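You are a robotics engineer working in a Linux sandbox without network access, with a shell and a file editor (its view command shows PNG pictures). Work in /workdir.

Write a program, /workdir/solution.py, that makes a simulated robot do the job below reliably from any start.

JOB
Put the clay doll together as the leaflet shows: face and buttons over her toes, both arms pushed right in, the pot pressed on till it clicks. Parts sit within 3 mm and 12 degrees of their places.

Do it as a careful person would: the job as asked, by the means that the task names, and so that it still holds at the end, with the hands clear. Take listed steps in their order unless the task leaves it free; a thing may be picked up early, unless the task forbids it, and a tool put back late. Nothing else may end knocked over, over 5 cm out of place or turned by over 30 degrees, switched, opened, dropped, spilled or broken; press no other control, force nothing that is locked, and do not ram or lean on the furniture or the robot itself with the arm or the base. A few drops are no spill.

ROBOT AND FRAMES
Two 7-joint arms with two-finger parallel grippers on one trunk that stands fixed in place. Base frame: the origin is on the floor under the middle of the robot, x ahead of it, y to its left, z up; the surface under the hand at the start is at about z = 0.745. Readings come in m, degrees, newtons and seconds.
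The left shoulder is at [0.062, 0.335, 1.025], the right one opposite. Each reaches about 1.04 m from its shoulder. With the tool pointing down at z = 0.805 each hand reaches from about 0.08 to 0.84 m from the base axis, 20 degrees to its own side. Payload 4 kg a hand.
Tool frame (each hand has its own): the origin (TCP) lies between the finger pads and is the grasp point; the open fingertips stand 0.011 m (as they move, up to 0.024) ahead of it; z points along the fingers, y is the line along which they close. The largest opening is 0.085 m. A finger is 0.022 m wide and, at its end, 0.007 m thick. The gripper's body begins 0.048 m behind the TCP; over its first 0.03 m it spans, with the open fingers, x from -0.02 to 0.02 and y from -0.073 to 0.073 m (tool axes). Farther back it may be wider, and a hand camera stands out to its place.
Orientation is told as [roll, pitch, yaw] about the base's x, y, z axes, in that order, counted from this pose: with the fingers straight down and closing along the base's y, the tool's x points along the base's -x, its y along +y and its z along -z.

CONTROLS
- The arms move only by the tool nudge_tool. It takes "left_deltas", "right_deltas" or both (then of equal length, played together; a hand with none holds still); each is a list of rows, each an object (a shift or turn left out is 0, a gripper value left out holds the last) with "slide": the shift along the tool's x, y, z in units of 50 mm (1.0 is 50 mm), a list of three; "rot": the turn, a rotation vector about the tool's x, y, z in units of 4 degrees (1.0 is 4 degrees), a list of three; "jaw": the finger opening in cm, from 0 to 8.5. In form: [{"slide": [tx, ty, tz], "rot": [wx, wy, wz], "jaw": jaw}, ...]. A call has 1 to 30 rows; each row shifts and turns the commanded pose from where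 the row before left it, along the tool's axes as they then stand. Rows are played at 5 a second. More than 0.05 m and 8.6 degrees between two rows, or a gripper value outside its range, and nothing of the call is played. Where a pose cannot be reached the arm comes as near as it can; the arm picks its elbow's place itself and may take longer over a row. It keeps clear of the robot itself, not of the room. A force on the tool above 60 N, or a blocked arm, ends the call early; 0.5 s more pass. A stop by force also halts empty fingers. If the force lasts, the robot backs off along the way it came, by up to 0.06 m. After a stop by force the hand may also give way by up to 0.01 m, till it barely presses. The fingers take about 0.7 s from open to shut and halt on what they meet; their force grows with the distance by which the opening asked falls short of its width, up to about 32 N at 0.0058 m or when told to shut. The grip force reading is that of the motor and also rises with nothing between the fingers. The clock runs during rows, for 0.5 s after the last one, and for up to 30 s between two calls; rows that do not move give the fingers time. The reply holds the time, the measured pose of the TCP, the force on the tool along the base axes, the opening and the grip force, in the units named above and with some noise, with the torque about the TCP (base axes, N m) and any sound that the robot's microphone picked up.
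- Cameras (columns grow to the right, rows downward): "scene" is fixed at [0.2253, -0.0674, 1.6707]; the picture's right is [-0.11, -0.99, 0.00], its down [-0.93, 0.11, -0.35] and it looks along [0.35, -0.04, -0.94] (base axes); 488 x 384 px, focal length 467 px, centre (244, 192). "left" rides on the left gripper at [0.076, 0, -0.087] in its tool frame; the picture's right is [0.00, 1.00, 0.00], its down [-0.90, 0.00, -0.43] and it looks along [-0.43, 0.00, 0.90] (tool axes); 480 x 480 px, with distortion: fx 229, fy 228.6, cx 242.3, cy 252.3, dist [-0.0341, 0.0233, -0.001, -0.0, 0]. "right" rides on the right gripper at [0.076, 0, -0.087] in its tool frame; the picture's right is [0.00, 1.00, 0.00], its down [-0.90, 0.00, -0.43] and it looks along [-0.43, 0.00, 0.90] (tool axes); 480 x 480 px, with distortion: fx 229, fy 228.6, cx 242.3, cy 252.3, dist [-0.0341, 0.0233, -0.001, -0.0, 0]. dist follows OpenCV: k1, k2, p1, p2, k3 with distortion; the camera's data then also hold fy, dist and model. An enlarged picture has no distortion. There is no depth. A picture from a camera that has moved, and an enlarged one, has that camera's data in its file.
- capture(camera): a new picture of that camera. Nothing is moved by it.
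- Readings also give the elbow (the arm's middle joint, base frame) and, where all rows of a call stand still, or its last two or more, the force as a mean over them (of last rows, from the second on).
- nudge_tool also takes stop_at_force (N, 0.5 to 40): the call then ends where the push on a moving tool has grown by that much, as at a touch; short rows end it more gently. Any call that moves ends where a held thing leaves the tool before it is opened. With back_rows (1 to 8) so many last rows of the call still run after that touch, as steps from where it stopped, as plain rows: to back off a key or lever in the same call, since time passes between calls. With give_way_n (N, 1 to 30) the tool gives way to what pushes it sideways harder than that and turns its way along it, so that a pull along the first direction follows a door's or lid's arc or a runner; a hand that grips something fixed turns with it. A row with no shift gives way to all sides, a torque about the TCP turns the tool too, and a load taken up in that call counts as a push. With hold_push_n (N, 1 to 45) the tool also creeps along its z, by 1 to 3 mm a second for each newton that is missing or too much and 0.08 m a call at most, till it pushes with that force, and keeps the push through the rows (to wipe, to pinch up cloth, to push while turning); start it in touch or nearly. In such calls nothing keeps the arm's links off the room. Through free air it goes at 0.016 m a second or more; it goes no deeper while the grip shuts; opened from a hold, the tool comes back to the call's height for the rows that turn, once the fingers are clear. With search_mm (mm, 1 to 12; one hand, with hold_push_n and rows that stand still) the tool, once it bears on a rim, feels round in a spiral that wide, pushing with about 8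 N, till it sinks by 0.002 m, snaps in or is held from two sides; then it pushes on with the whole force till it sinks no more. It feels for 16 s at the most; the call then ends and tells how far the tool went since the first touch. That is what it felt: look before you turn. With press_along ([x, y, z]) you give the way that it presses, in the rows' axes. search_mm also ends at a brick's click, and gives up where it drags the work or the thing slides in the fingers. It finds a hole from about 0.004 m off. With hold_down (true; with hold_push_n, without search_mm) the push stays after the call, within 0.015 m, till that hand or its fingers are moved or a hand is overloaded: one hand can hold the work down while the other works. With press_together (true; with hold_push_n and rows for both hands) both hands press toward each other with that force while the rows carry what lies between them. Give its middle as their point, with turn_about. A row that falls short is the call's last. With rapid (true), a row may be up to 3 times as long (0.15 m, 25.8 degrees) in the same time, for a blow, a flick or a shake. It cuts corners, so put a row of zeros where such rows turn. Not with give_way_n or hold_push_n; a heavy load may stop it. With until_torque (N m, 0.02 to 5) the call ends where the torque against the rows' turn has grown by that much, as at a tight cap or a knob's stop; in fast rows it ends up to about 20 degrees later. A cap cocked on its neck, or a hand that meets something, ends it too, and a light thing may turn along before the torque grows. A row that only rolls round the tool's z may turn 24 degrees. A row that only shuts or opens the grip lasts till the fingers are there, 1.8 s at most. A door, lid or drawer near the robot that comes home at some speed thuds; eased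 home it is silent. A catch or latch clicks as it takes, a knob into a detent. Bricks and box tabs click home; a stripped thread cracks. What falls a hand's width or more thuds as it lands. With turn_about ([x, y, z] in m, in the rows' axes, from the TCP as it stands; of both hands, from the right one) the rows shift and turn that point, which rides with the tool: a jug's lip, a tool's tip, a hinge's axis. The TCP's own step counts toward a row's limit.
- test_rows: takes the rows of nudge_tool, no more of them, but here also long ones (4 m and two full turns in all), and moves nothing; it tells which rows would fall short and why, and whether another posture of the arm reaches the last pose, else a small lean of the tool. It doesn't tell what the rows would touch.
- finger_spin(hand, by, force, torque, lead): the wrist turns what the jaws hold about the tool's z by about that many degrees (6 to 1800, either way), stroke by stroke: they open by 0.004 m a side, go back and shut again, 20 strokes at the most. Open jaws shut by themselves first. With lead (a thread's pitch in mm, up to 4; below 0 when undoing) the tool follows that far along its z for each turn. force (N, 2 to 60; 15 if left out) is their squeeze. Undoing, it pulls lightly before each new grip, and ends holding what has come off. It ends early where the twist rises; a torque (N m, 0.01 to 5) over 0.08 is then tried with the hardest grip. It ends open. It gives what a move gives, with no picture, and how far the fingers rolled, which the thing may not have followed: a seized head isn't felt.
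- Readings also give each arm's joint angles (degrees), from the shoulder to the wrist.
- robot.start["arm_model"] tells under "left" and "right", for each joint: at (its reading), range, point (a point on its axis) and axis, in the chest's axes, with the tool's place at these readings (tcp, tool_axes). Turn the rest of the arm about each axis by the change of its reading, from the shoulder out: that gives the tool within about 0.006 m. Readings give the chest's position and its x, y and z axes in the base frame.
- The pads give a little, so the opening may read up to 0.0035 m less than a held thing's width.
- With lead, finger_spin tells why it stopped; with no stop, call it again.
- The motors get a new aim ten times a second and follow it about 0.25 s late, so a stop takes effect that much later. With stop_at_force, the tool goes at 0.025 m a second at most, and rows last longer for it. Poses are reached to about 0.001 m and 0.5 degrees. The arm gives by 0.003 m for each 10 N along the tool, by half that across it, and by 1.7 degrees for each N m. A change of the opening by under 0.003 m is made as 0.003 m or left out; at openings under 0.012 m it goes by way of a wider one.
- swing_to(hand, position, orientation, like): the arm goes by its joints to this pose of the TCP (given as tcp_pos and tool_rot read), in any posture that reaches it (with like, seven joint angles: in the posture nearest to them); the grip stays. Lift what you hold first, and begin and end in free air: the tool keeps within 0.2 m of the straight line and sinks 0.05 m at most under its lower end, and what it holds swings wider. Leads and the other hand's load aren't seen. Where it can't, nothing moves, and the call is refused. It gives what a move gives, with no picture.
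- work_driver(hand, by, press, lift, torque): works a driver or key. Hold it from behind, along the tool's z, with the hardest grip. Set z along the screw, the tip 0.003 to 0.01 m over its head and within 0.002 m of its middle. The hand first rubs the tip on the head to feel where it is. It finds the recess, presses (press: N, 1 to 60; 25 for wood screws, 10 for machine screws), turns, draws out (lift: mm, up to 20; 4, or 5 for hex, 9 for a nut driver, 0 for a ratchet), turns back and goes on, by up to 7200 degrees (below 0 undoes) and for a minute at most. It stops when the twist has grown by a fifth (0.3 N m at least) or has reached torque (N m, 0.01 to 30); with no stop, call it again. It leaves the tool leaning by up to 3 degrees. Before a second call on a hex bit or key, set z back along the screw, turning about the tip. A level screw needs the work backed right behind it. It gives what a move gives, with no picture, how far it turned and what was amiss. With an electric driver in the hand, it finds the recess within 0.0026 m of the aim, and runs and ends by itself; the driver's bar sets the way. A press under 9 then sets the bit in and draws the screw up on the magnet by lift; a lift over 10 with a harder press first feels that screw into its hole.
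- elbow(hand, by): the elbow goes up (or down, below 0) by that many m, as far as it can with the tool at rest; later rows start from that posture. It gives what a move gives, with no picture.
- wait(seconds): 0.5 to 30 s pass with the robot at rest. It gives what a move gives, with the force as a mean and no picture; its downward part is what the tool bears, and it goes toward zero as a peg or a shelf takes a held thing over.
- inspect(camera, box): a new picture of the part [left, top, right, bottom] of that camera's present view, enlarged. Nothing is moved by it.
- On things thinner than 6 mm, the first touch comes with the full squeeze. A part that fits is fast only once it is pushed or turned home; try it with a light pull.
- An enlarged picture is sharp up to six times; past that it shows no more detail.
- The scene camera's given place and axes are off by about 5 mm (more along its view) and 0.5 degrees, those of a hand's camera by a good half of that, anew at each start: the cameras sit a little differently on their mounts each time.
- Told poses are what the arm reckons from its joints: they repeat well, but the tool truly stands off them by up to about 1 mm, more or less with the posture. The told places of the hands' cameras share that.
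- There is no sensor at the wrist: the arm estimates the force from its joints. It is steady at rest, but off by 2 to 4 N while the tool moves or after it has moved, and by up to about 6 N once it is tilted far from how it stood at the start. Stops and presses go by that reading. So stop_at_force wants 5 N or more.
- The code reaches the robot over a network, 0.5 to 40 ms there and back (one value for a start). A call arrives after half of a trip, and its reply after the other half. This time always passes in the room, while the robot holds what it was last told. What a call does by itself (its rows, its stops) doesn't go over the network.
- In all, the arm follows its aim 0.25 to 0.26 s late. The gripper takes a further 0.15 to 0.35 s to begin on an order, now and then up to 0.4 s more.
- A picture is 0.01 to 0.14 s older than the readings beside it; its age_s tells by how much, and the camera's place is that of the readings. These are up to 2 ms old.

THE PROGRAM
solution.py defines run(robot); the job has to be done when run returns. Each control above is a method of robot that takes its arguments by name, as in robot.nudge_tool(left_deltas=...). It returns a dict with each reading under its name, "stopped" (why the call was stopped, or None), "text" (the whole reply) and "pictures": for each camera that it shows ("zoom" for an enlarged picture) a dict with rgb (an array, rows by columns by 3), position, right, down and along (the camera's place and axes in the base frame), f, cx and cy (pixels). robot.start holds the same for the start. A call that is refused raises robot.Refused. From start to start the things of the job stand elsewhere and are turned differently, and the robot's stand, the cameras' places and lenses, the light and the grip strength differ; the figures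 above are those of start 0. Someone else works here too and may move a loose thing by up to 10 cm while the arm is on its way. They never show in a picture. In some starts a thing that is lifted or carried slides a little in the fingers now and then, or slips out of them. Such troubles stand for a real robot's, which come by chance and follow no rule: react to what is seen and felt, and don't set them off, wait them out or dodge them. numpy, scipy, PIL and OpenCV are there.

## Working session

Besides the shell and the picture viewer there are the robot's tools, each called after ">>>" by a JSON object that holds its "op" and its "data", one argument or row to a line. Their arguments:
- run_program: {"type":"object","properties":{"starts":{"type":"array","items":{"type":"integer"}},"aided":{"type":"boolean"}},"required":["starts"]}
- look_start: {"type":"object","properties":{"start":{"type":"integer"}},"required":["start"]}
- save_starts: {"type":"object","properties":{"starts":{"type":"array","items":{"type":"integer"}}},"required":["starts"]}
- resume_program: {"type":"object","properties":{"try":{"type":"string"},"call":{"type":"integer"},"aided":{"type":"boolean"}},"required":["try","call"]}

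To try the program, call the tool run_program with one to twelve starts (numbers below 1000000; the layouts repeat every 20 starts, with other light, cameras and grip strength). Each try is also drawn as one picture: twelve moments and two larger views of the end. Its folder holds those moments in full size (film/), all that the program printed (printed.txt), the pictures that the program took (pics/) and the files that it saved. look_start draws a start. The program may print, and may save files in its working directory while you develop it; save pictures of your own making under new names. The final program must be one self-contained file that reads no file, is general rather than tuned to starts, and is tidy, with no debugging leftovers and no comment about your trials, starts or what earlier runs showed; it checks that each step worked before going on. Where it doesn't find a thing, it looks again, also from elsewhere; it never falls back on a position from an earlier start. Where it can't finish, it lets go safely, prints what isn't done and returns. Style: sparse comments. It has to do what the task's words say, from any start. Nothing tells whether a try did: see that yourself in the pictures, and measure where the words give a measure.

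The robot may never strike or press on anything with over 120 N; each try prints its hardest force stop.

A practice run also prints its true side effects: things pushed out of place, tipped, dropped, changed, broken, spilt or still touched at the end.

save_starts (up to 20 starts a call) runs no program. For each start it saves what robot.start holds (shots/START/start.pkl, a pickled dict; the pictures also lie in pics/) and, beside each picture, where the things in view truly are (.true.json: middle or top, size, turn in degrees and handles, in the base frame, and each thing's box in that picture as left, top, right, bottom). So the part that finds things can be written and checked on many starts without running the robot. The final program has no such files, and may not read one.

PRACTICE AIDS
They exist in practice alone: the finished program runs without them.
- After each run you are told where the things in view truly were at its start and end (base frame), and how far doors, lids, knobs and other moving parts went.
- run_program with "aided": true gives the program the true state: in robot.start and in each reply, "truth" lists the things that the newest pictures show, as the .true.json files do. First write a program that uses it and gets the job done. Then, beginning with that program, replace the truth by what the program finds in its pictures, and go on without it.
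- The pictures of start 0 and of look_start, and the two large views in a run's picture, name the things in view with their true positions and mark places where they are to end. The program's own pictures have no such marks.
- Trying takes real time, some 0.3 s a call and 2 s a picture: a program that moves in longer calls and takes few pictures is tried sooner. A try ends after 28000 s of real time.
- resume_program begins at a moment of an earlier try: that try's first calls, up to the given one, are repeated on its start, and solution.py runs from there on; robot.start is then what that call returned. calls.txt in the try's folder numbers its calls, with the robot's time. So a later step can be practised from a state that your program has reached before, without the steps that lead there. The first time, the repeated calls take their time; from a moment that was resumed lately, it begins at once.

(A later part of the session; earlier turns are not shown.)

```bash
cd /workdir && cat src/a_head.py src/f_parts.py src/g_robot.py
```

```text
"""Assembles the clay doll: skirt, belt, bodice, necklace, head, pad, pot, then both arms."""
from contextlib import suppress
from copy import copy
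from functools import cached_property, lru_cache
from itertools import product, takewhile

import cv2
import numpy as np
from scipy.interpolate import CubicSpline
from scipy.spatial import cKDTree
from scipy.spatial.transform import Rotation

MM = 1e-3
EX, EY, EZ = np.eye(3)
TOOL_DOWN = np.diag([-1.0, 1.0, -1.0])
HANDS = ("left", "right")
TABLE = 0.745


class Trouble(Exception):
    """A step did not work; it may be tried again."""


# ---------------------------------------------------------------- poses

def unit(v):
    v = np.asarray(v, float)
    return v / np.maximum(np.linalg.norm(v, axis=-1, keepdims=True), 1e-12)


def pose(p=(0, 0, 0), R=None):
    T = np.eye(4)
    T[:3, 3] = p
    if R is not None:
        T[:3, :3] = R
    return T


def turn(axis, degrees):
    return Rotation.from_rotvec(unit(axis) * np.radians(degrees)).as_matrix()


def inv(T):
    return pose(-T[:3, :3].T @ T[:3, 3], T[:3, :3].T)


def apply(T, points):
    return np.asarray(points, float) @ T[:3, :3].T + T[:3, 3]


def shifted(T, by):
    return pose(T[:3, 3] + by, T[:3, :3])


def backed(T, by):
    return T @ pose(-by * EZ)


def rotvec(R):
    return Rotation.from_matrix(R).as_rotvec()


def twist(x):
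    return pose(x[:3], Rotation.from_rotvec(x[3:]).as_matrix())


def gap(A, B):
    """Distance (m) and angle (degrees) between two poses."""
    return np.linalg.norm(A[:3, 3] - B[:3, 3]), np.degrees(np.linalg.norm(rotvec(A[:3, :3].T @ B[:3, :3])))


def between(A, B, step, degrees):
    """Evenly spaced poses on the straight way from A (left out) to B."""
    d, a = gap(A, B)
    n = int(max(1, np.ceil(d / step), np.ceil(a / degrees)))
    w = rotvec(A[:3, :3].T @ B[:3, :3])
    return [pose(A[:3, 3] + (B[:3, 3] - A[:3, 3]) * k / n, A[:3, :3] @ Rotation.from_rotvec(w * k / n).as_matrix())
            for k in range(1, n + 1)]


def aim(azimuth, tilt, flipped=False):
    """Tool axes for fingers that lean from straight down toward an azimuth; flipped puts the camera on top."""
    R = turn(EZ, azimuth) @ turn(EY, -tilt) @ TOOL_DOWN
    return R @ turn(EZ, 180) if flipped else R


# ---------------------------------------------------------------- the doll's parts

class Thing:
    """A shape and its pose in the base frame; the pose doesn't count while the thing is lost."""

    def __init__(self, name, mesh, spacing=2.5 * MM, T=None):
        self.name, self.mesh, self.T = name, mesh, T
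        self.cloud = mesh.cloud(spacing)
        self.turns, self.lost = 1, T is None

    @property
    def centre(self):
        return apply(self.T, self.mesh.centre)

    @property
    def points(self):
        return apply(self.T, self.cloud)


class Part(Thing):
    """A part with its place on the doll (mm), in how many turns about z it looks alike, and how it can be pinched."""

    def __init__(self, name, mesh, place, turns, pinches):
        super().__init__(name, mesh)
        self.place, self.turns, self.pinches = np.array(place) * MM, turns, pinches
        self.side = np.sign(place[1])
        self.snaps = bool(self.side) or name == "pot"
        self.flat = np.ptp(mesh.vertices[:, 2]) < 10 * MM
        self.outward = self.side * EY if self.side else EZ
        self.depth = PEG if self.side else ROD_TIP - self.place[2]
        if self.side:
            self.home = pose(np.array([50, -200 + 13 * self.side, 47.5]) * MM, turn(EX, -1.9 * self.side))
        else:
            self.home = pose(np.array([*SEATS[name], 8]) * MM)

    @cached_property
    def grips(self):
        """Tool poses in the part's frame, with their openings and their costs."""
        grips = []
        for centre, axis, width, cost, spots in self.pinches:
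            hand = gripper(width * MM + 1.5 * MM)
            down = unit(np.cross(axis, np.cross(axis, EZ + 0.001 * EX)))
            for sign, angle, (across, deep, risk) in product((1, -1), range(0, 360, 8 if self.side else 12), spots):
                z = turn(axis, angle) @ down
                R = np.stack([np.cross(sign * axis, z), sign * axis, z], 1)
                G = pose(np.array(centre) * MM - R @ [across * MM, 0, fingertip(width * MM) - deep * MM], R)
                if not self.side or hand.room(apply(inv(G), self.cloud)) > -0.2 * MM:
                    grips.append((G, width * MM, cost + risk))
        return tuple(np.array(column, float) for column in zip(*grips))

    def distrust(self, grip):
        """Makes the grips dearer that are like one that has failed."""
        grips, _, risks = self.grips
        risks += 1.5 * (np.einsum("nij,ij->n", grips[:, :3, :3], grip[:3, :3]) > 2.9)

    def face_up(self, up=EZ):
        """A ring is alike on both faces, so the upper one counts as its top."""
        if self.flat and self.T[:3, 2] @ up < 0:
            self.T = self.T @ pose(2 * self.mesh.centre, turn(EX, 180))


def make_parts():
    """The parts in the leaflet's order. A pinch: middle, axis, width, cost, and spots on the pad with their costs."""
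    corner = [(8, 3.1, 0.8), (-8, 3.1, 0.8)]
    edge = [(7.3, 3.7, 0.6), (-7.3, 3.7, 0.6), (0, 4, 0.6)]
    inner = [(5.5, 5.5, 0.3), (-5.5, 5.5, 0.3), (0, 10, 0)]

    def round_about(height, width, spots, cost=0, step=15):
        return [((0, 0, height), turn(EZ, a) @ EX, width, cost, spots) for a in range(0, 180, step)]

    def ring(name, height, place, radius, colour, trim):
        pinches = round_about(height - 2.5, 2 * radius, edge) + round_about(height - 1.3, 2 * radius, edge, 1, 30)
        return Part(name, make_ring(radius, height, colour, trim), (0, 0, place), 4, pinches)

    def arm(name, side, limb, bangle):
        line = smooth(limb, 14)
        pinches = [((0, 6 * side, 0), turn(EY, a) @ EX, 13.7, abs(a) / 30, edge + inner) for a in (0, -20, 20)]
        pinches += [((0, 6 * side, 0), turn(EZ, a) @ EX, 13.7, abs(a) / 30, corner) for a in range(-12, 13, 3)]
        for k, angle in product((7, 10), range(0, 180, 30)):
            ahead = line[k + 1] - line[k - 1]
            pinches.append((line[k], turn(ahead, angle) @ unit(np.cross(ahead, EY)), 10, k / 2, edge + inner))
        return Part(name, make_arm(side, limb, bangle), SOCKET * [1, side, 1] + 72 * EZ, 1, pinches)

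    bodice = [((0, 0, 19), EX, 25, 0, inner), ((0, 0, 21), EY, 33.5, 0.7, inner), ((0, 0, 16), EZ, 32, 1, inner)]
    slanted = [((0, 0, 17), turn(EZ, a) @ turn(EX, b) @ EY, 38, 0.8, inner[2:])
               for a in range(-40, 41, 20) for b in (-40, -20, 20, 40)]
    pot = round_about(11, 29.7, edge + inner) + [((0, 0, 11), turn(EZ, a) @ turn(EY, b) @ EX, 29, b / 15, edge)
                                          for a in range(0, 360, 30) for b in (15, 30)]
    head = round_about(17, 38, inner)[3:10] + slanted + [((0, 0, 17), EZ, 34, 1, inner[2:])]
    return [Part("skirt", make_skirt(), (0, 0, 14), 4, round_about(9, 57, inner, 0, 30)),
            ring("belt", 8, 64, 14.55, "gold", beads(16, 14, 4, 1.5, "green")),
            Part("bodice", make_bodice(), (0, 0, 72), 1, bodice),
            ring("necklace", 7, 104, 11.05, "white", beads(16, 10.1, 3.5, 2.1, "white")),
            Part("head", make_head(), (0, 0, 111), 1, head),
            ring("pad", 7, 145, 12.55, "red", beads(12, 12, 3.5, 1.2, "gold")),
            Part("pot", make_pot(), (0, 0, 152.3), 24, pot),
            arm("raised arm", 1, [(0.1, 6.8, 0.1), (-0.5, 17.25, 16.4), (-1, 17, 35.4), (0, 9.55, 56.65)], (166, 175)),
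            arm("lowered arm", -1, [(-2.1, -7.2, -1.2), (-0.3, -14.2, -12.7), (-6.5, -14.8, -21.9), (-15.9, -11.05, -27.75)],
                (158, 169))]

# ---------------------------------------------------------------- the robot

class Arm:
    """One arm with its camera. Rows count from the commanded pose, so that is kept in aim."""

    def __init__(self, cell, name):
        start = cell.robot.start
        self.cell, self.name = cell, name
        self.chain = Chain(start["arm_model"][name], pose(start["chest position"], np.array(start["chest axes"]).T))
        self.side = self.chain.side
        self.rest = pose((0.45, 0.27 * self.side, 1.04), aim(-75 * self.side, 20, True))
        self.aim = self.tool
        self.lens = start["pictures"][name]
        self.mount = inv(self.tool) @ camera_pose(self.lens)
        self.trim, self.gains, self.attempts = np.eye(4), 1, 0
        self.load = self.grip = self.free_force = None

    def reading(self, key):
        return np.array(self.cell.readings[f"{self.name}_{key}"], float)

    @property
    def tool(self):
        R = Rotation.from_euler("xyz", self.reading("tool_rot"), degrees=True).as_matrix()
        return pose(self.reading("tcp_pos"), R @ TOOL_DOWN)

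    @property
    def joints(self):
        return np.radians(self.reading("joint angles"))

    @property
    def opening(self):
        return float(self.reading("opening"))

    @property
    def force(self):
        return self.reading("wrist_force")

    @property
    def forearm(self):
        elbow, wrist = self.chain.forward(self.joints)[2][0, [3, 5]]
        return (np.linspace(elbow, wrist, 8)[:, None] + 0.075 * directions(40)).reshape(-1, 3)

    @property
    def carried(self):
        """Points of the load in the tool's frame."""
        return apply(inv(self.grip), self.load.cloud[::4]) if self.load else None

    def rows(self, poses):
        steps = [inv(A) @ B for A, B in zip([self.aim, *poses], poses)]
        return [{"slide": (D[:3, 3] / 0.05).tolist(), "rot": (np.degrees(rotvec(D[:3, :3])) / 4).tolist()} for D in steps]

    def play(self, poses, jaw=None):
        for first in range(0, len(poses), 30):
            batch = poses[first:first + 30]
            rows = self.rows(batch)
            if jaw is not None:
                rows[0]["jaw"] = float(np.clip(100 * jaw, 0, 8.5))
            reply = self.cell.call("nudge_tool", **{f"{self.name}_deltas": rows})
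            self.check(reply, batch[-1])

    def check(self, reply, goal):
        fault = reply["stopped"] or next((key for key in reply if "out of reach" in key), None)
        self.aim = self.tool if fault else goal
        if self.load and (self.opening < 3 * MM or "left the tool" in (fault or "")):
            fault = f"the {self.load.name} slipped out of the fingers"
            self.load.lost, self.load = True, None
        if fault:
            raise Trouble(fault)

    def move(self, T, step=0.02, pause=0):
        self.play(between(self.aim, T, step, 6) + [T] * pause)

    def settle(self, T, within=0.2 * MM, tries=6):
        """Corrects the aim till the tool reads as T."""
        for _ in range(tries):
            distance, angle = gap(self.tool, T)
            if distance < within and angle < 0.25:
                break
            miss = inv(self.tool) @ T
            self.play([self.aim @ twist(0.7 * np.concatenate([miss[:3, 3], rotvec(miss[:3, :3])]))] * 2)

    def swing(self, T):
        like = self.chain.postures(T[None])[0][0]
        angles = Rotation.from_matrix(T[:3, :3] @ TOOL_DOWN).as_euler("xyz", degrees=True)
        reply = self.cell.call("swing_to", hand=self.name, position=T[:3, 3].tolist(), orientation=angles.tolist(),
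                               like=np.degrees(like).tolist())
        self.check(reply, T)

    def open(self, opening):
        self.load = None
        self.play([self.aim] * 3, opening)

    def shut(self):
        self.free_force = self.force
        self.play([self.aim] * 4, 0)

    def hold(self, part):
        self.load, self.grip = part, inv(part.T) @ self.tool

    def look(self, points=None, margin=6 * MM):
        """The whole picture, or the part of it that shows the points, enlarged."""
        if points is None:
            picture = self.cell.call("capture", camera=self.name)["pictures"][self.name]
            self.gains = white_balance(picture, self.gains)
        else:
            p = apply(inv(self.tool @ self.mount @ self.trim), points)
            scale = self.lens["f"] / np.maximum(p[:, 2:], 0.02)
            pixels = p[:, :2] * scale + [self.lens["cx"], self.lens["cy"]]
            low, high = (pixels - margin * scale).min(0), (pixels + margin * scale).max(0)
            size = len(self.lens["rgb"])
            half = int(np.clip((high - low).max() / 2, size / 12, size / 2))
            x, y = np.clip((low + high) / 2, half, size - half).astype(int).tolist()
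            box = [x - half, y - half, x + half, y + half]
            picture = self.cell.call("inspect", camera=self.name, box=box)["pictures"]["zoom"]
        return View(picture, camera_pose(picture) @ self.trim, self.gains, self.cell.screens())


def white_balance(picture, otherwise):
    """Gains that give the board's felt its own colour."""
    rgb = cv2.blur(np.asarray(picture["rgb"], np.float32), (5, 5))[::3, ::3].reshape(-1, 3)
    r, g, b = rgb.T
    felt = rgb[(r > 1.15 * g) & (b > 1.2 * g) & (r < 1.4 * b) & (g > 20)]
    return PURPLE / np.percentile(felt, 65, axis=0) if len(felt) > 200 else otherwise


class Obstacles:
    """Points that a hand has to keep clear of, over the board and the table."""

    def __init__(self, board, clouds):
        self.to_board, self.points = inv(board.T), np.vstack(clouds)

    @cached_property
    def tree(self):
        return cKDTree(self.points)

    def heights(self, points, tcp):
        """How high the points are over what lies under them. Far from the board and the fingers that may be clutter."""
        p = apply(self.to_board, points)
        off = (np.abs(p[:, :2]) - BOARD[:2]).max(1)
        cluttered = (off > 0.1) & (np.linalg.norm(points - tcp, axis=1) > 0.14)
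        return p[:, 2] + BOARD[2] * (off > 2 * MM) - 0.09 * cluttered

    def room(self, T, opening, load=None):
        """The room that a hand at T has to spare; load holds points, in the tool's frame, of what it carries."""
        hand = gripper(opening)
        corners = hand.mesh.vertices
        room = (self.heights(apply(T, corners), T[:3, 3]) - 0.3 * MM + 0.05 * np.minimum(corners[:, 2], 0)).min()
        if room > -3 * MM:
            room = min(room, hand.room(apply(inv(T), self.points)))
        if load is not None:
            points = apply(T, load)
            room = min(room, self.tree.query(points, distance_upper_bound=FAR)[0].min() - MM,
                       self.heights(points, T[:3, 3]).min())
        return room


class Cell:
    """The robot, what is known of the things around it, and ways to move among them."""

    def __init__(self, robot):
        self.robot, self.readings, self.clicks = robot, dict(robot.start), 0
        self.arms = [Arm(self, name) for name in HANDS]
        self.board, self.plinth = Thing("board", make_board()), Thing("plinth", make_plinth())
        self.board.cloud = self.board.cloud[self.board.cloud[:, 2] > MM]
        self.leaflet = Thing("leaflet", make_leaflet(), 10 * MM)
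        self.parts, self.doll = make_parts(), [self.plinth]
        self.bodice = self.parts[2]

    def call(self, control, **arguments):
        try:
            reply = getattr(self.robot, control)(**arguments)
        except self.robot.Refused as refusal:
            raise Trouble(f"{control} was refused: {refusal}") from refusal
        self.readings.update(reply)
        self.clicks += any(word in str(reply.get("heard")) for word in ("snap", "click"))
        for arm in self.arms:
            if arm.load:
                arm.load.T = arm.tool @ inv(arm.grip)
        return reply

    def other(self, arm):
        return self.arms[arm is self.arms[0]]

    def free_hand(self, place):
        return max((arm for arm in self.arms if not arm.load), key=lambda arm: arm.side * place[1])

    def seat(self, part):
        """The pose that a part has on the finished doll."""
        return self.bodice.T @ pose(part.place - self.bodice.place) if part.side else self.plinth.T @ pose(part.place)

    def known(self):
        """Things with their poses. If the part that is next in turn is lost, it may be on the doll."""
        things = [thing for thing in (self.board, self.leaflet, self.plinth) if thing.T is not None]
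        things += [part for part in self.parts if part in self.doll or not part.lost]
        due = [part for part in self.parts if part not in self.doll and self.plinth in things][:1]
        return [(thing, thing.T) for thing in things] + [(part, self.seat(part)) for part in due if part.lost]

    def screens(self):
        return self.known() + [(gripper(arm.opening), arm.tool) for arm in self.arms]

    def obstacles(self, without=(), hand=None, more=()):
        clouds = [apply(T, thing.cloud) for thing, T in self.known() if thing not in without]
        if hand:
            clouds += [apply(hand.tool, gripper(hand.opening).cloud), hand.forearm]
        return Obstacles(self.board, [*clouds, *more])

    def routes(self, arm, goal):
        """Ways to a pose as lists of legs: the direct one first, then wider and wider ones."""
        start = arm.aim
        distance, angle = gap(start, goal)
        if distance < 0.1 and angle < 25:
            yield [between(start, goal, 0.015, 5)]
        lowest = min(start[2, 3], goal[2, 3])
        for detour, rise, back in product(([], [arm.rest]), (0, 0.04, 0.08, 0.13, 0.18, 0.24, 0.3), (0, 0.05)):
            ends = [[backed(T, back)] * (back > 0) for T in (start, goal)]
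            for end, T in zip(ends, (backed(start, back), backed(goal, back))):
                end += [shifted(T, (lowest + rise - T[2, 3]) * EZ)] * bool(T[2, 3] < lowest + rise)
            leaving, coming = [start, *ends[0]], [*ends[1][::-1], goal]
            here, reached = arm.chain.solve(leaving[-1][None], [arm.joints])
            stops = [*detour, coming[0]]
            postures, strains = arm.chain.postures(np.array(stops))
            if reached[0] and np.isfinite(strains).all():
                up, down = ([between(A, B, 0.02, 5) for A, B in zip(way, way[1:])] for way in (leaving, coming))
                yield up + [arm.chain.sweep(a, b) + [T] for a, b, T in zip([*here, *postures], postures, stops)] + down

    def travel(self, arm, goal):
        """Takes the hand to a pose through free air, and lets it come to rest."""
        distance, angle = gap(arm.aim, arm.tool)
        if distance > 8 * MM or angle > 3:
            arm.aim = arm.tool
        obstacles, load = self.obstacles([arm.load], self.other(arm)), arm.carried
        ends = [(T[:3, 3], obstacles.room(T, arm.opening, load)) for T in (arm.aim, goal)]
        if ends[1][1] < -MM:
            raise Trouble(f"there is no room for the {arm.name} hand")

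        def tightness(T):
            wanted = min(18 * MM, *(room + 0.1 * np.linalg.norm(T[:3, 3] - p) for p, room in ends))
            return (wanted - obstacles.room(T, arm.opening, load)) / (max(wanted, 0) + 2 * MM)

        best, route = 0.75, None
        for legs in self.routes(arm, goal):
            poses = sum(legs, [])
            passed = list(takewhile(lambda value: value < best, map(tightness, poses)))
            if len(passed) == len(poses):
                best, route = max(passed), legs
            if best < 0.3:
                break
        if not route:
            raise Trouble(f"the {arm.name} hand has no free way")
        for leg in route[:-1] + [route[-1] + [goal] * 2]:
            arm.play(leg)

    def park(self, *arms):
        for arm in arms:
            if gap(arm.aim, arm.rest)[0] > 5 * MM:
                self.travel(arm, arm.rest)
            if np.abs(arm.joints - arm.chain.postures(arm.rest[None])[0]).max() > 0.5:
                arm.swing(arm.rest)

    def take_view(self, arm, points, dislike, keep_off=(), distance=0.19):
        """Brings a hand's camera to where it sees the points; dislike gives the cost of each line of sight.

        keep_off lists poses that the other hand is about to take."""
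        other, target = self.other(arm), points.mean(0)
        axes = np.array([aim(*angles) for angles in product(range(0, 360, 15), range(5, 80, 10), (True, False))])
        sights = unit([(x, y, 1) for x in (-0.45, 0, 0.45) for y in (-0.6, -0.3, 0)])
        cameras = np.array([arm.mount[:3, 3] + d * arm.mount[:3, :3] @ sight
                            for d in (distance, 1.25 * distance, 1.6 * distance) for sight in sights])
        rays = np.einsum("nij,mj->nmi", axes, cameras - arm.mount[:3, 3])
        cost = dislike(unit(rays)) + 2 * np.linalg.norm(rays, axis=2) / distance + np.tile(4 * (1 - sights[:, 2]), 3)
        cost += 2 * np.maximum(0, arm.side * axes[:, 1, 2:])
        obstacles = self.obstacles([arm.load], other, [apply(T, gripper(other.opening).cloud) for T in keep_off])
        screens = [(gripper(other.opening), T) for T in keep_off[:1]] + [(self.leaflet, self.leaflet.T)]
        order = np.argsort(cost.ravel())
        for first in range(0, 3000, 600):
            n, m = np.unravel_index(order[first:first + 600], cost.shape)
            poses = np.array([pose(target - R @ camera, R) for R, camera in zip(axes[n], cameras[m])])
            total = cost[n, m] + arm.chain.postures(poses)[1]
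            for T in poses[np.argsort(total)[:np.isfinite(total).sum()]]:
                eye = apply(T, arm.mount[:3, 3])
                if obstacles.room(T, arm.opening) > 15 * MM and not any(
                        thing.mesh.hides(apply(inv(F), eye), apply(inv(F), points)).mean() > 0.4 for thing, F in screens):
                    return self.travel(arm, T)
        raise Trouble("there is no place to look from")
```

```bash
cd /workdir && cat src/h_find.py src/i_take.py
```

```text
# ---------------------------------------------------------------- finding things

def from_above(rays):
    return 6 * (1 + rays[..., 2])


class Lookout(Cell):
    """Finds the board, the leaflet and the parts."""

    def calibrate(self, arm):
        """Finds how the camera sits on its mount, from the fingers at three openings."""
        views, finger = [], make_finger()
        arm.trim = np.eye(4)
        for opening in (0.016, 0.045, 0.085):
            arm.open(opening)
            end = pose((0, arm.opening / 2, fingertip(arm.opening)))
            pads = [Thing("pad", finger, T=arm.tool @ pose(R=turn(EZ, a)) @ end) for a in (0, 180)]
            views.append(arm.look(np.vstack([pad.points for pad in pads]), 10 * MM).of(pads))
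            views[-1].screens = []
        told, results = [view.T for view in views], []
        for guess in product([0], (-6 * MM, 0, 6 * MM), (-7 * MM, 0, 7 * MM)):
            for view, T in zip(views, told):
                view.T = T @ pose(guess)
            fit(views, [Play(views, (2.5, 2.5, 4), 0)], (8, 4, 2, 1, 0.5, 0.3))
            score = np.mean([agreement([view], pad) for view in views for pad in view.groups[0]])
            results.append((score, inv(told[0]) @ views[0].T))
        if max(score for score, _ in results) < 0.55:
            raise Trouble(f"the {arm.name} camera doesn't make out its fingers")
        arm.trim = best_of(results)
        for view, T in zip(views, told):
            view.T = T @ arm.trim
            view.of(*zip(view.groups[0]))
        return views

    def overview(self):
        scene = self.call("capture", camera="scene")["pictures"]["scene"]
        views = [arm.look() for arm in self.arms]
        return [*views, View(scene, camera_pose(scene), white_balance(scene, 1), self.screens())]

    def find_board(self, views):
        grid = table_grid(3 * MM) + (TABLE + BOARD[2]) * EZ
        felt = np.max([lookup(view.likeness[0], view.project(grid)) for view in views], 0) > 0.3
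        felt = cv2.morphologyEx(felt.astype(np.uint8), cv2.MORPH_OPEN, np.ones((5, 5)))
        count, labels, stats, _ = cv2.connectedComponentsWithStats(felt)
        if count < 2:
            return False
        patch = grid[labels == 1 + stats[1:, cv2.CC_STAT_AREA].argmax()]
        middle, sides, angle = cv2.minAreaRect((patch[:, :2] / MM).astype(np.float32))
        if np.abs(np.sort(sides) * MM - 2 * BOARD[:2]).max() > 0.04:
            return False

        def colours_at_seats(T):
            return sum(colour_scores(part.mesh, view, view.likeness, T[None, :3, :3],
                                     apply(T @ part.home, part.mesh.centre)[None])[0]
                       for part in self.parts for view in views)

        angle += 90 * (sides[0] > sides[1])
        place = (*np.multiply(middle, MM), TABLE + BOARD[2])
        self.board.T = max((pose(place, turn(EZ, angle + a)) for a in (0, 180)), key=colours_at_seats)
        self.board.lost = False
        return True

    def find_leaflet(self, views):
        """It stands somewhere behind the board; its outline is tried at each place there."""
        results = []
        for angle in range(-24, 25, 3):
            self.leaflet.T = pose((self.board.T[0, 3] + 0.2, self.board.T[1, 3], TABLE), turn(EZ, angle))
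            shifts = np.array(list(product(np.arange(-0.09, 0.1, 0.003), np.arange(-0.15, 0.15, 0.004), [0])))
            score = np.zeros(len(shifts))
            for view in views:
                points, normals = view.reduced(2).of([self.leaflet]).outline(self.leaflet, 60)
                if len(points):
                    small = view.reduced(2)
                    edges = small.edginess(small.project(points + shifts[:, None]), normals)
                    score += (edges / (edges + 0.1)).sum(1)
            results.append((score.max(), shifted(self.leaflet.T, shifts[score.argmax()])))
        self.leaflet.T, self.leaflet.lost = best_of(results), False

    def survey(self):
        for arm in self.arms:
            arm.move(pose((arm.aim[0, 3], arm.rest[1, 3], 1.1), arm.aim[:3, :3]))
        for arm in self.arms:
            arm.swing(arm.rest)
        fingers = {arm: self.calibrate(arm) for arm in self.arms}
        for offset in ((0, 0, 0), (0, 0, 0.1), (0.1, 0.1, 0.1), (0.1, -0.1, 0.1)):
            for arm in self.arms:
                arm.move(shifted(arm.rest, offset), pause=2)
            views = self.overview()
            if self.find_board(views):
                break
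        else:
            raise Trouble("the board is nowhere to be seen")
        fit([view.of([self.board]) for view in views[:2]], [Play([self.board], (10, 10, 1), (0, 0, 3))], (12, 6, 3))
        self.find_leaflet(views)
        self.plinth.T, self.plinth.lost = self.board.T, False
        for part in self.parts:
            part.T, part.lost = self.board.T @ part.home, False
        self.inspect_kit(fingers)
        if self.plinth.lost:
            self.find_doll()
        for part in self.parts:
            if part.lost:
                with suppress(Trouble):
                    self.find(part)

    def inspect_kit(self, fingers):
        """Looks at each half of the board from two sides: for what is at its seat, and to trim the cameras."""
        seen = {arm: [] for arm in self.arms}
        for arm in self.arms:
            mine = [part for part in self.parts if (part.T[1, 3] - self.board.T[1, 3]) * arm.side > 0]
            middles = np.array([thing.centre for thing in (self.plinth, self.plinth, *mine)])
            for dislike in (from_above, lambda rays: 8 * (1 - rays @ unit([0.6, -0.6 * arm.side, -0.7]))):
                self.take_view(arm, middles, dislike, distance=0.27)
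                seen[arm].append(arm.look().of([self.board]))
                seen[arm] += [arm.look(thing.points, 12 * MM).of([thing]) for thing in (self.plinth, *mine)]
            self.park(arm)
        views, kit = sum(seen.values(), []), [self.plinth, *self.parts]
        own = {thing: [view for view in views if view.groups == [[thing]]] for thing in kit}
        for thing in kit:
            thing.lost = colouring(own[thing], thing) < 0.25
        views = [view for view in views if not view.groups[0][0].lost]
        told = {arm: fingers[arm][0].T @ inv(arm.trim) for arm in self.arms}
        plays = [Play([thing], (1, 1, 0), (0, 0, 2)) for thing in kit[:-2] if not thing.lost]
        plays.append(Play([self.board, *kit], (3, 3, 2), (0, 0, 1), self.board.T))
        plays += [Play(seen[arm] + fingers[arm], 2, 0.3) for arm in self.arms]
        plays += [Play(half, 0.5, 0.05) for arm in self.arms for half in np.array_split(seen[arm], 2)]
        fit(views + sum(fingers.values(), []), plays, (4, 2, 1, 0.5, 0.3))
        for thing in kit:
            thing.lost = not present(own[thing], thing)
        for arm in self.arms:
            arm.trim = inv(told[arm]) @ fingers[arm][0].T

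    def examine(self, thing, place):
        """Looks closely at a place from two sides, and sets the thing's pose if it is there."""
        arm = self.free_hand(place)
        around = place + (thing.mesh.radius + 8 * MM) * directions(20)
        self.park(self.other(arm))
        self.take_view(arm, around, from_above, distance=0.22)
        first = arm.look(around)
        sight = unit(place - first.T[:3, 3])
        self.take_view(arm, around, lambda rays: 40 * (rays @ sight - 0.75) ** 2 + self.in_the_way(place, rays), distance=0.22)
        views = [first, arm.look(around)]
        recognise(thing, views, place)
        height = self.obstacles().heights(thing.points, place).min()
        thing.lost = not (present(views, thing) and -8 * MM < height < 0.06)
        thing.T = shifted(thing.T, np.clip(-height, 0, 2 * MM) * EZ)
        thing.face_up()

    def in_the_way(self, place, rays):
        """A cost for lines of sight to a place that pass through known things."""
        points = self.obstacles().points[::10] - place
        points = unit(points[np.linalg.norm(points, axis=1) > 0.03])
        return 10 * np.maximum(0, 0.3 - cKDTree(points).query(-rays)[0])

    def find(self, thing):
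        """Looks for a thing all over the table, from one side after another."""
        thing.lost = True
        for x, y in ((0, 0), (0.05, 0.12), (0.05, -0.12), (-0.2, 0.15), (-0.2, -0.15)):
            self.park(*self.arms)
            if y:
                self.take_view(self.arms[y < 0], self.board.T[None, :3, 3] + (x, y, 0), from_above, distance=0.33)
            for place in sightings(thing, self.overview(), self.board):
                with suppress(Trouble):
                    self.examine(thing, place)
                if not thing.lost:
                    return
        raise Trouble(f"the {thing.name} is nowhere to be seen")

    def doll_plays(self):
        return [Play(self.doll, (3, 3, 1), (0.02, 0.02, 3), self.plinth.T),
                *(Play([part], (0.2, 0.2, 0.2), (0.1, 0.1, 2)) for part in self.doll[1:])]

    def move_doll(self, T):
        """Sets the plinth's pose, and takes along what is on it."""
        change = T @ inv(self.plinth.T)
        for thing in self.doll:
            thing.T = change @ thing.T

    def whole_doll(self, arm, margin=6 * MM):
        return arm.look(np.vstack([thing.points for thing in self.doll]), margin).of(self.doll)

    def check_doll(self, arm):
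        expected, view = self.plinth.T, self.whole_doll(arm)
        fit([view], self.doll_plays()[:1], (8, 3, 1, 0.5))
        self.plinth.lost = not present([view], self.plinth)
        if self.plinth.lost:
            self.move_doll(expected)
            raise Trouble("the doll isn't where it was")
        return view

    def find_doll(self):
        """Finds the standing doll by its colours, then which way it is turned by its outline."""
        def likeliest(views, reach, step):
            steps = np.arange(-reach, reach + MM, step)
            shifts = np.array(list(product(steps, steps, [0])))
            score = sum(colour_scores(thing.mesh, view, view.likeness, np.tile(thing.T[:3, :3], (len(shifts), 1, 1)),
                                      thing.centre + shifts) for thing in self.doll[:2] for view in views)
            return shifted(self.plinth.T, shifts[score.argmax()])

        self.park(*self.arms)
        self.move_doll(likeliest(self.overview(), 0.15, 6 * MM))
        self.plinth.lost = False
        arm = self.free_hand(self.plinth.centre)
        self.take_view(arm, self.plinth.points[::50], lambda rays: 10 * (rays[..., 2] + 0.7) ** 2 - rays[..., 0], distance=0.26)
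        self.move_doll(likeliest([self.whole_doll(arm, 20 * MM)], 24 * MM, 2 * MM))
        view = self.whole_doll(arm)
        fit([view], self.doll_plays()[:1], (4, 2, 1))
        T, feet, results = self.plinth.T, Thing("toes", Mesh(*toes())), []
        for angle in range(-180, 180, 6):
            self.move_doll(T @ pose(R=turn(EZ, angle)))
            fit([view], self.doll_plays()[:1], (1.5, 0.7))
            feet.T = self.plinth.T
            marks = [feet, *(part for part in self.doll[1:] if part.turns == 1)]
            results.append((sum(agreement([view], mark) + colouring([view], mark) for mark in marks) - abs(angle) / 360, feet.T))
        self.move_doll(best_of(results))
        self.check_doll(arm)

    def misfit(self, part):
        """How far a part stands out of its seat, how far beside its line, and by what angle it is turned from it."""
        T = inv(self.seat(part)) @ part.T
        out = T[:3, 3] @ part.outward
        angle = min(gap(T, pose(R=turn(EZ, 360 * k / part.turns)))[1] for k in range(part.turns))
        return out, np.linalg.norm(T[:3, 3] - out * part.outward), angle

    def engaged(self, part):
        out, aside, _ = self.misfit(part)
        return not part.lost and -3 * MM < out < part.depth + 2 * MM and aside < 5 * MM

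    def check_seat(self, arm, part):
        """Looks whether a part is home. It then counts as on the doll; so does an arm that sticks in its socket."""
        self.doll = [thing for thing in self.doll if thing is not part]
        front, outward = self.plinth.T[:3, 0], self.plinth.T[:3, :3] @ part.outward
        part.T, part.lost = self.seat(part), True
        self.take_view(arm, part.points[::20], lambda rays: 10 * (rays @ outward + 0.15) ** 2 - 3 * rays @ front)
        self.check_doll(arm)
        part.T = self.seat(part)
        view = arm.look(np.vstack([part.points, part.points + part.depth * outward]), 12 * MM)
        fit([view.of(self.doll + [part])], [Play([view], 1, 0)], (1.5, 0.7, 0.3))
        leeway = ((1, 3, 2), (8, 2, 3)) if part.side else ((0.3, 0.3, 3), 2)
        for out in (0, part.depth - 6 * MM):
            part.T = shifted(self.seat(part), out * outward)
            if follow([view.of([part])], part, *leeway):
                part.lost = False
                out, aside, angle = self.misfit(part)
                home = abs(out) < (1.2 if part.snaps else 2) * MM and aside < 2 * MM and angle < 10
                if home or part.side and self.engaged(part):
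                    self.doll.append(part)
                return home
        return False

# ---------------------------------------------------------------- taking parts

SLACK = 11 * MM
STANDOFF = 35 * MM
HANDOVER_COST = 5


def can_share(grip, width, second, second_width):
    """Whether a second hand can take a part from the first."""
    if grip[:3, 2] @ second[:3, 2] > 0.2:
        return False
    to_second = inv(second) @ grip
    return all(gripper(second_width + b).room(apply(to_second, gripper(width + a).cloud)) > 1.5 * MM
               for a, b in ((0, 0), (SLACK, 0), (0, SLACK)))


class Handler(Lookout):
    """Chooses grips, picks parts up and passes them from hand to hand."""

    def facing(self, arm, part, grips):
        """The grips, turned about the part as far as it looks alike, so that the hand comes from its own side."""
        turns = np.array([pose(R=turn(EZ, 360 * k / part.turns)) for k in range(part.turns)])
        tools = self.seat(part) @ turns[:, None] @ grips
        return turns[(arm.side * (tools[..., 1, 2] + 0.15 * tools[..., 1, 0])).argmin(0)] @ grips

    def grip_costs(self, arm, obstacles, tools, widths, way, leeway=0):
        """What it costs to come to each tool pose, to shut the fingers there and to go along a way."""
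        costs = np.full(len(tools), np.inf)
        for k in np.flatnonzero(tools[:, 2, 2] < 0):
            T, width, rooms = tools[k], widths[k], []
            for place, opening in ((T, width), (T, width + SLACK), (backed(T, STANDOFF / 2), width + SLACK),
                                   (backed(T, STANDOFF), width + SLACK), (shifted(T, way / 2), width), (shifted(T, way), width)):
                rooms.append(obstacles.room(place, opening) + leeway)
                if rooms[-1] < 0:
                    break
            else:
                costs[k] = np.mean(2 / (1 + np.array(rooms) / (2 * MM)))
        free = np.flatnonzero(np.isfinite(costs))
        if len(free):
            ends = np.array([shifted(T, way) for T in tools[free]])
            costs[free] += (arm.chain.postures(tools[free])[1] + arm.chain.postures(ends)[1]) / 2
        return costs + 3 * np.maximum(0, arm.side * tools[:, 1, 2])

    def mount_costs(self, arm, part, grips, widths, drop=1.5 * MM, leeway=0):
        seat = self.seat(part)
        outward = seat[:3, :3] @ part.outward
        tools = shifted(seat, outward * (0 if part.snaps else drop)) @ self.facing(arm, part, grips)
        _, distinct, alike = np.unique(tools.reshape(-1, 16).round(4), return_index=True, return_inverse=True, axis=0)
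        costs = self.grip_costs(arm, self.obstacles([part]), tools[distinct], np.take(widths, distinct),
                                outward * (part.depth + 10 * MM), leeway)
        return costs[alike.ravel()] + 0.8 * (0.7 - tools[:, 2, 0]) ** 2

    def lowest(self, arm):
        """How near to its seat the hand can bring its part; None if the grip won't do."""
        leeway = (1 if arm.load.snaps else 0.3) * MM
        for drop in np.array([1, 2, 3, 5, 8]) * MM:
            if np.isfinite(self.mount_costs(arm, arm.load, arm.grip[None], [arm.opening], drop, leeway)[0]):
                return drop

    def in_stand(self, part):
        return part.side and gap(part.T, self.board.T @ part.home)[0] < PEG

    def way_out(self, part):
        if self.engaged(part):
            return (part.depth + 15 * MM - self.misfit(part)[0]) * EZ
        return self.board.T[:3, :3] @ part.outward * (PEG + 5 * MM) if self.in_stand(part) else 25 * MM * EZ

    def pick_costs(self, arm, part):
        grips, widths, _ = part.grips
        tools = part.T @ grips
        return self.grip_costs(arm, self.obstacles([part]), tools, widths, self.way_out(part)) + 8 * tools[:, 2, 1] ** 2

    def ranked_grips(self, part, costs):
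        """Hands and grips that lead to the doll, at once or by a handover. costs are those of getting each grip."""
        grips, widths, risks = part.grips
        mounting = {arm: risks + self.mount_costs(arm, part, grips, widths) for arm in self.arms}
        choices = []
        for arm, cost in costs.items():
            choices += [(cost[k] + mounting[arm][k], arm, k) for k in cheapest(cost + mounting[arm], 40)]
            onward = mounting[self.other(arm)]
            for k in cheapest(cost + risks, 400)[::5]:
                extra = onward + 2 * (1 + grips[:, :3, 2] @ grips[k, :3, 2]) + 3 * np.abs(grips[:, :3, 1] @ grips[k, :3, 1])
                second = next((j for j in cheapest(extra, 60) if can_share(grips[k], widths[k], grips[j], widths[j])), None)
                if second is not None:
                    choices.append((cost[k] + risks[k] + HANDOVER_COST + onward[second], arm, k))
        return [(arm, grips[k], widths[k]) for _, arm, k in sorted(choices, key=lambda choice: choice[0])]

    def grasp(self, arm, part, grip, width, play):
        """Closes in on a part while looking at it, and shuts the fingers on it."""
        arm.grip, arm.attempts = grip, 0
        arm.open(width + SLACK)
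        self.travel(arm, backed(part.T @ grip, STANDOFF))
        retreat = arm.aim
        try:
            for standoff in (12 * MM, 0):
                expected = part.T
                if not follow([arm.look(part.points).of([part])], part, *play) or gap(part.T, expected)[0] > 6 * MM:
                    part.T = expected
                    raise Trouble(f"the {part.name} isn't where it was")
                arm.move(backed(part.T @ grip, standoff), 6 * MM, pause=2)
            arm.settle(part.T @ grip, 0.3 * MM, 3)
            arm.shut()
            if abs(arm.opening - width) > 5 * MM:
                raise Trouble(f"the fingers missed the {part.name}")
        except Trouble:
            part.lost = self.other(arm).load is not part
            arm.open(width + SLACK)
            arm.move(retreat, 8 * MM)
            raise

    def let_go(self, arm):
        arm.open(arm.opening + SLACK)
        arm.move(backed(arm.aim, STANDOFF), 8 * MM)

    def pick(self, part):
        choices = self.ranked_grips(part, {arm: self.pick_costs(arm, part) for arm in self.arms})
        if not choices:
            raise Trouble(f"there is no way to take the {part.name}")
        arm, grip, width = choices[0]
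        self.park(self.other(arm))
        in_stand, way = self.in_stand(part), self.way_out(part)
        self.grasp(arm, part, grip, width, ((3, 3, 0.5), 0.05 if in_stand else (0.3, 0.3, 2)))
        arm.hold(part)
        if in_stand:
            self.draw_out(arm, way)
        else:
            arm.move(shifted(arm.aim, way), 3 * MM)
        return arm

    def draw_out(self, arm, way):
        """Levels an arm that sags in its stand and draws it out. The hand yields sideways, so the board stays put."""
        level = pose(arm.load.T[:3, 3], self.board.T[:3, :3])
        arm.move(level @ inv(arm.load.T) @ arm.aim)
        for _ in range(8):
            force = arm.force - arm.free_force
            arm.move(shifted(arm.aim, way / 8 + 0.1 * MM * (force - unit(way) * (force @ unit(way)))))

    def check_load(self, arm):
        """Finds how the part sits in the fingers; with the other hand's camera too if it has slid far."""
        arm.play([arm.aim] * 2)
        part, other = arm.load, self.other(arm)
        if not follow([arm.look(part.points).of([part])], part, 2):
            self.park(other)
            self.travel(arm, pose((0.45, 0.1 * arm.side, 1.02), aim(-90 * arm.side, 45, True)))
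            around = part.centre + (part.mesh.radius + 15 * MM) * directions(20)
            self.take_view(other, around, lambda rays: 8 * (rays @ arm.tool[:3, 1]) ** 2, [arm.tool])
            views = [hand.look(around) for hand in (arm, other)]
            recognise(part, views, part.centre)
            if not present(views, part):
                self.put_down(arm)
                raise Trouble(f"the {part.name} can't be made out in the fingers")
            part.face_up(-arm.tool[:3, 2])
        arm.hold(part)

    def put_down(self, arm):
        """Sets the part down on a free spot of the board."""
        part, obstacles = arm.load, self.obstacles([arm.load], self.other(arm))
        load = apply(inv(arm.grip), part.cloud)
        spots = apply(self.board.T, list(product(np.arange(-0.08, 0.09, 0.02), np.arange(-0.22, 0.23, 0.02), [0.01])))
        spots = spots[np.argsort(-obstacles.tree.query(spots)[0])[:30]]
        axes = [aim(-90 * arm.side + a, tilt, flipped) for a, tilt, flipped in product((-30, 0, 30), (5, 25, 45), (0, 1))]
        poses = np.array([pose(spot - R @ load.mean(0) * [1, 1, 0] - ((load @ R[2]).min() + 8 * MM) * EZ, R)
                          for spot in spots for R in axes])
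        costs = self.grip_costs(arm, obstacles, poses, [arm.opening] * len(poses), 25 * MM * EZ)
        for T in poses[cheapest(costs - 3 * (poses @ inv(arm.grip))[:, 2, 2] + np.linspace(0, 2, len(poses)), 1)]:
            self.travel(arm, shifted(T, 25 * MM * EZ))
            arm.move(T, 4 * MM)
            self.let_go(arm)
            part.lost = True

    def meeting(self, arm, grip, width):
        """A pose of the held part in which both hands can have it, or None."""
        other, part = self.other(arm), arm.load
        R = Rotation.random(8000, np.random.default_rng(0)).as_matrix()
        ease = sum(R @ G[:3, 2] @ unit([-0.1, -hand.side, -0.7]) for hand, G in ((arm, arm.grip), (other, grip)))
        places = [(x, self.board.T[1, 3] / 2, z) for x in (0.42, 0.5) for z in (0.87, 0.94, 1.02)]
        poses = np.array([pose(place - M @ part.mesh.centre, M) for M in R[np.argsort(-ease)[:60]] for place in places])
        costs = arm.chain.postures(poses @ arm.grip)[1] + other.chain.postures(poses @ grip)[1] + 8 * poses[:, 2, 3]
        obstacles = self.obstacles([part])
        return next((T for T in poses[cheapest(costs, 100)] if obstacles.room(T @ arm.grip, arm.opening) > 20 * MM
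                     and obstacles.room(T @ grip, width + SLACK) > 20 * MM), None)

    def hand_over(self, arm):
        other, part = self.other(arm), arm.load
        costs = [2 * grip[:3, 2] @ arm.grip[:3, 2] if can_share(arm.grip, arm.opening, grip, width) else np.inf
                 for grip, width in zip(*part.grips[:2])]
        for _, grip, width in self.ranked_grips(part, {other: np.array(costs)})[:20]:
            place = self.meeting(arm, grip, width)
            if place is not None:
                break
        else:
            self.put_down(arm)
            raise Trouble(f"there is no way to pass the {part.name} on")
        self.park(other)
        self.travel(arm, place @ arm.grip)
        self.check_load(arm)
        self.grasp(other, part, grip, width, (1.5, 1))
        self.let_go(arm)
        other.load, other.grip = part, grip
        self.park(arm)
        self.check_load(other)


def cheapest(costs, count):
    return np.argsort(costs)[:min(count, np.isfinite(costs).sum())]
```

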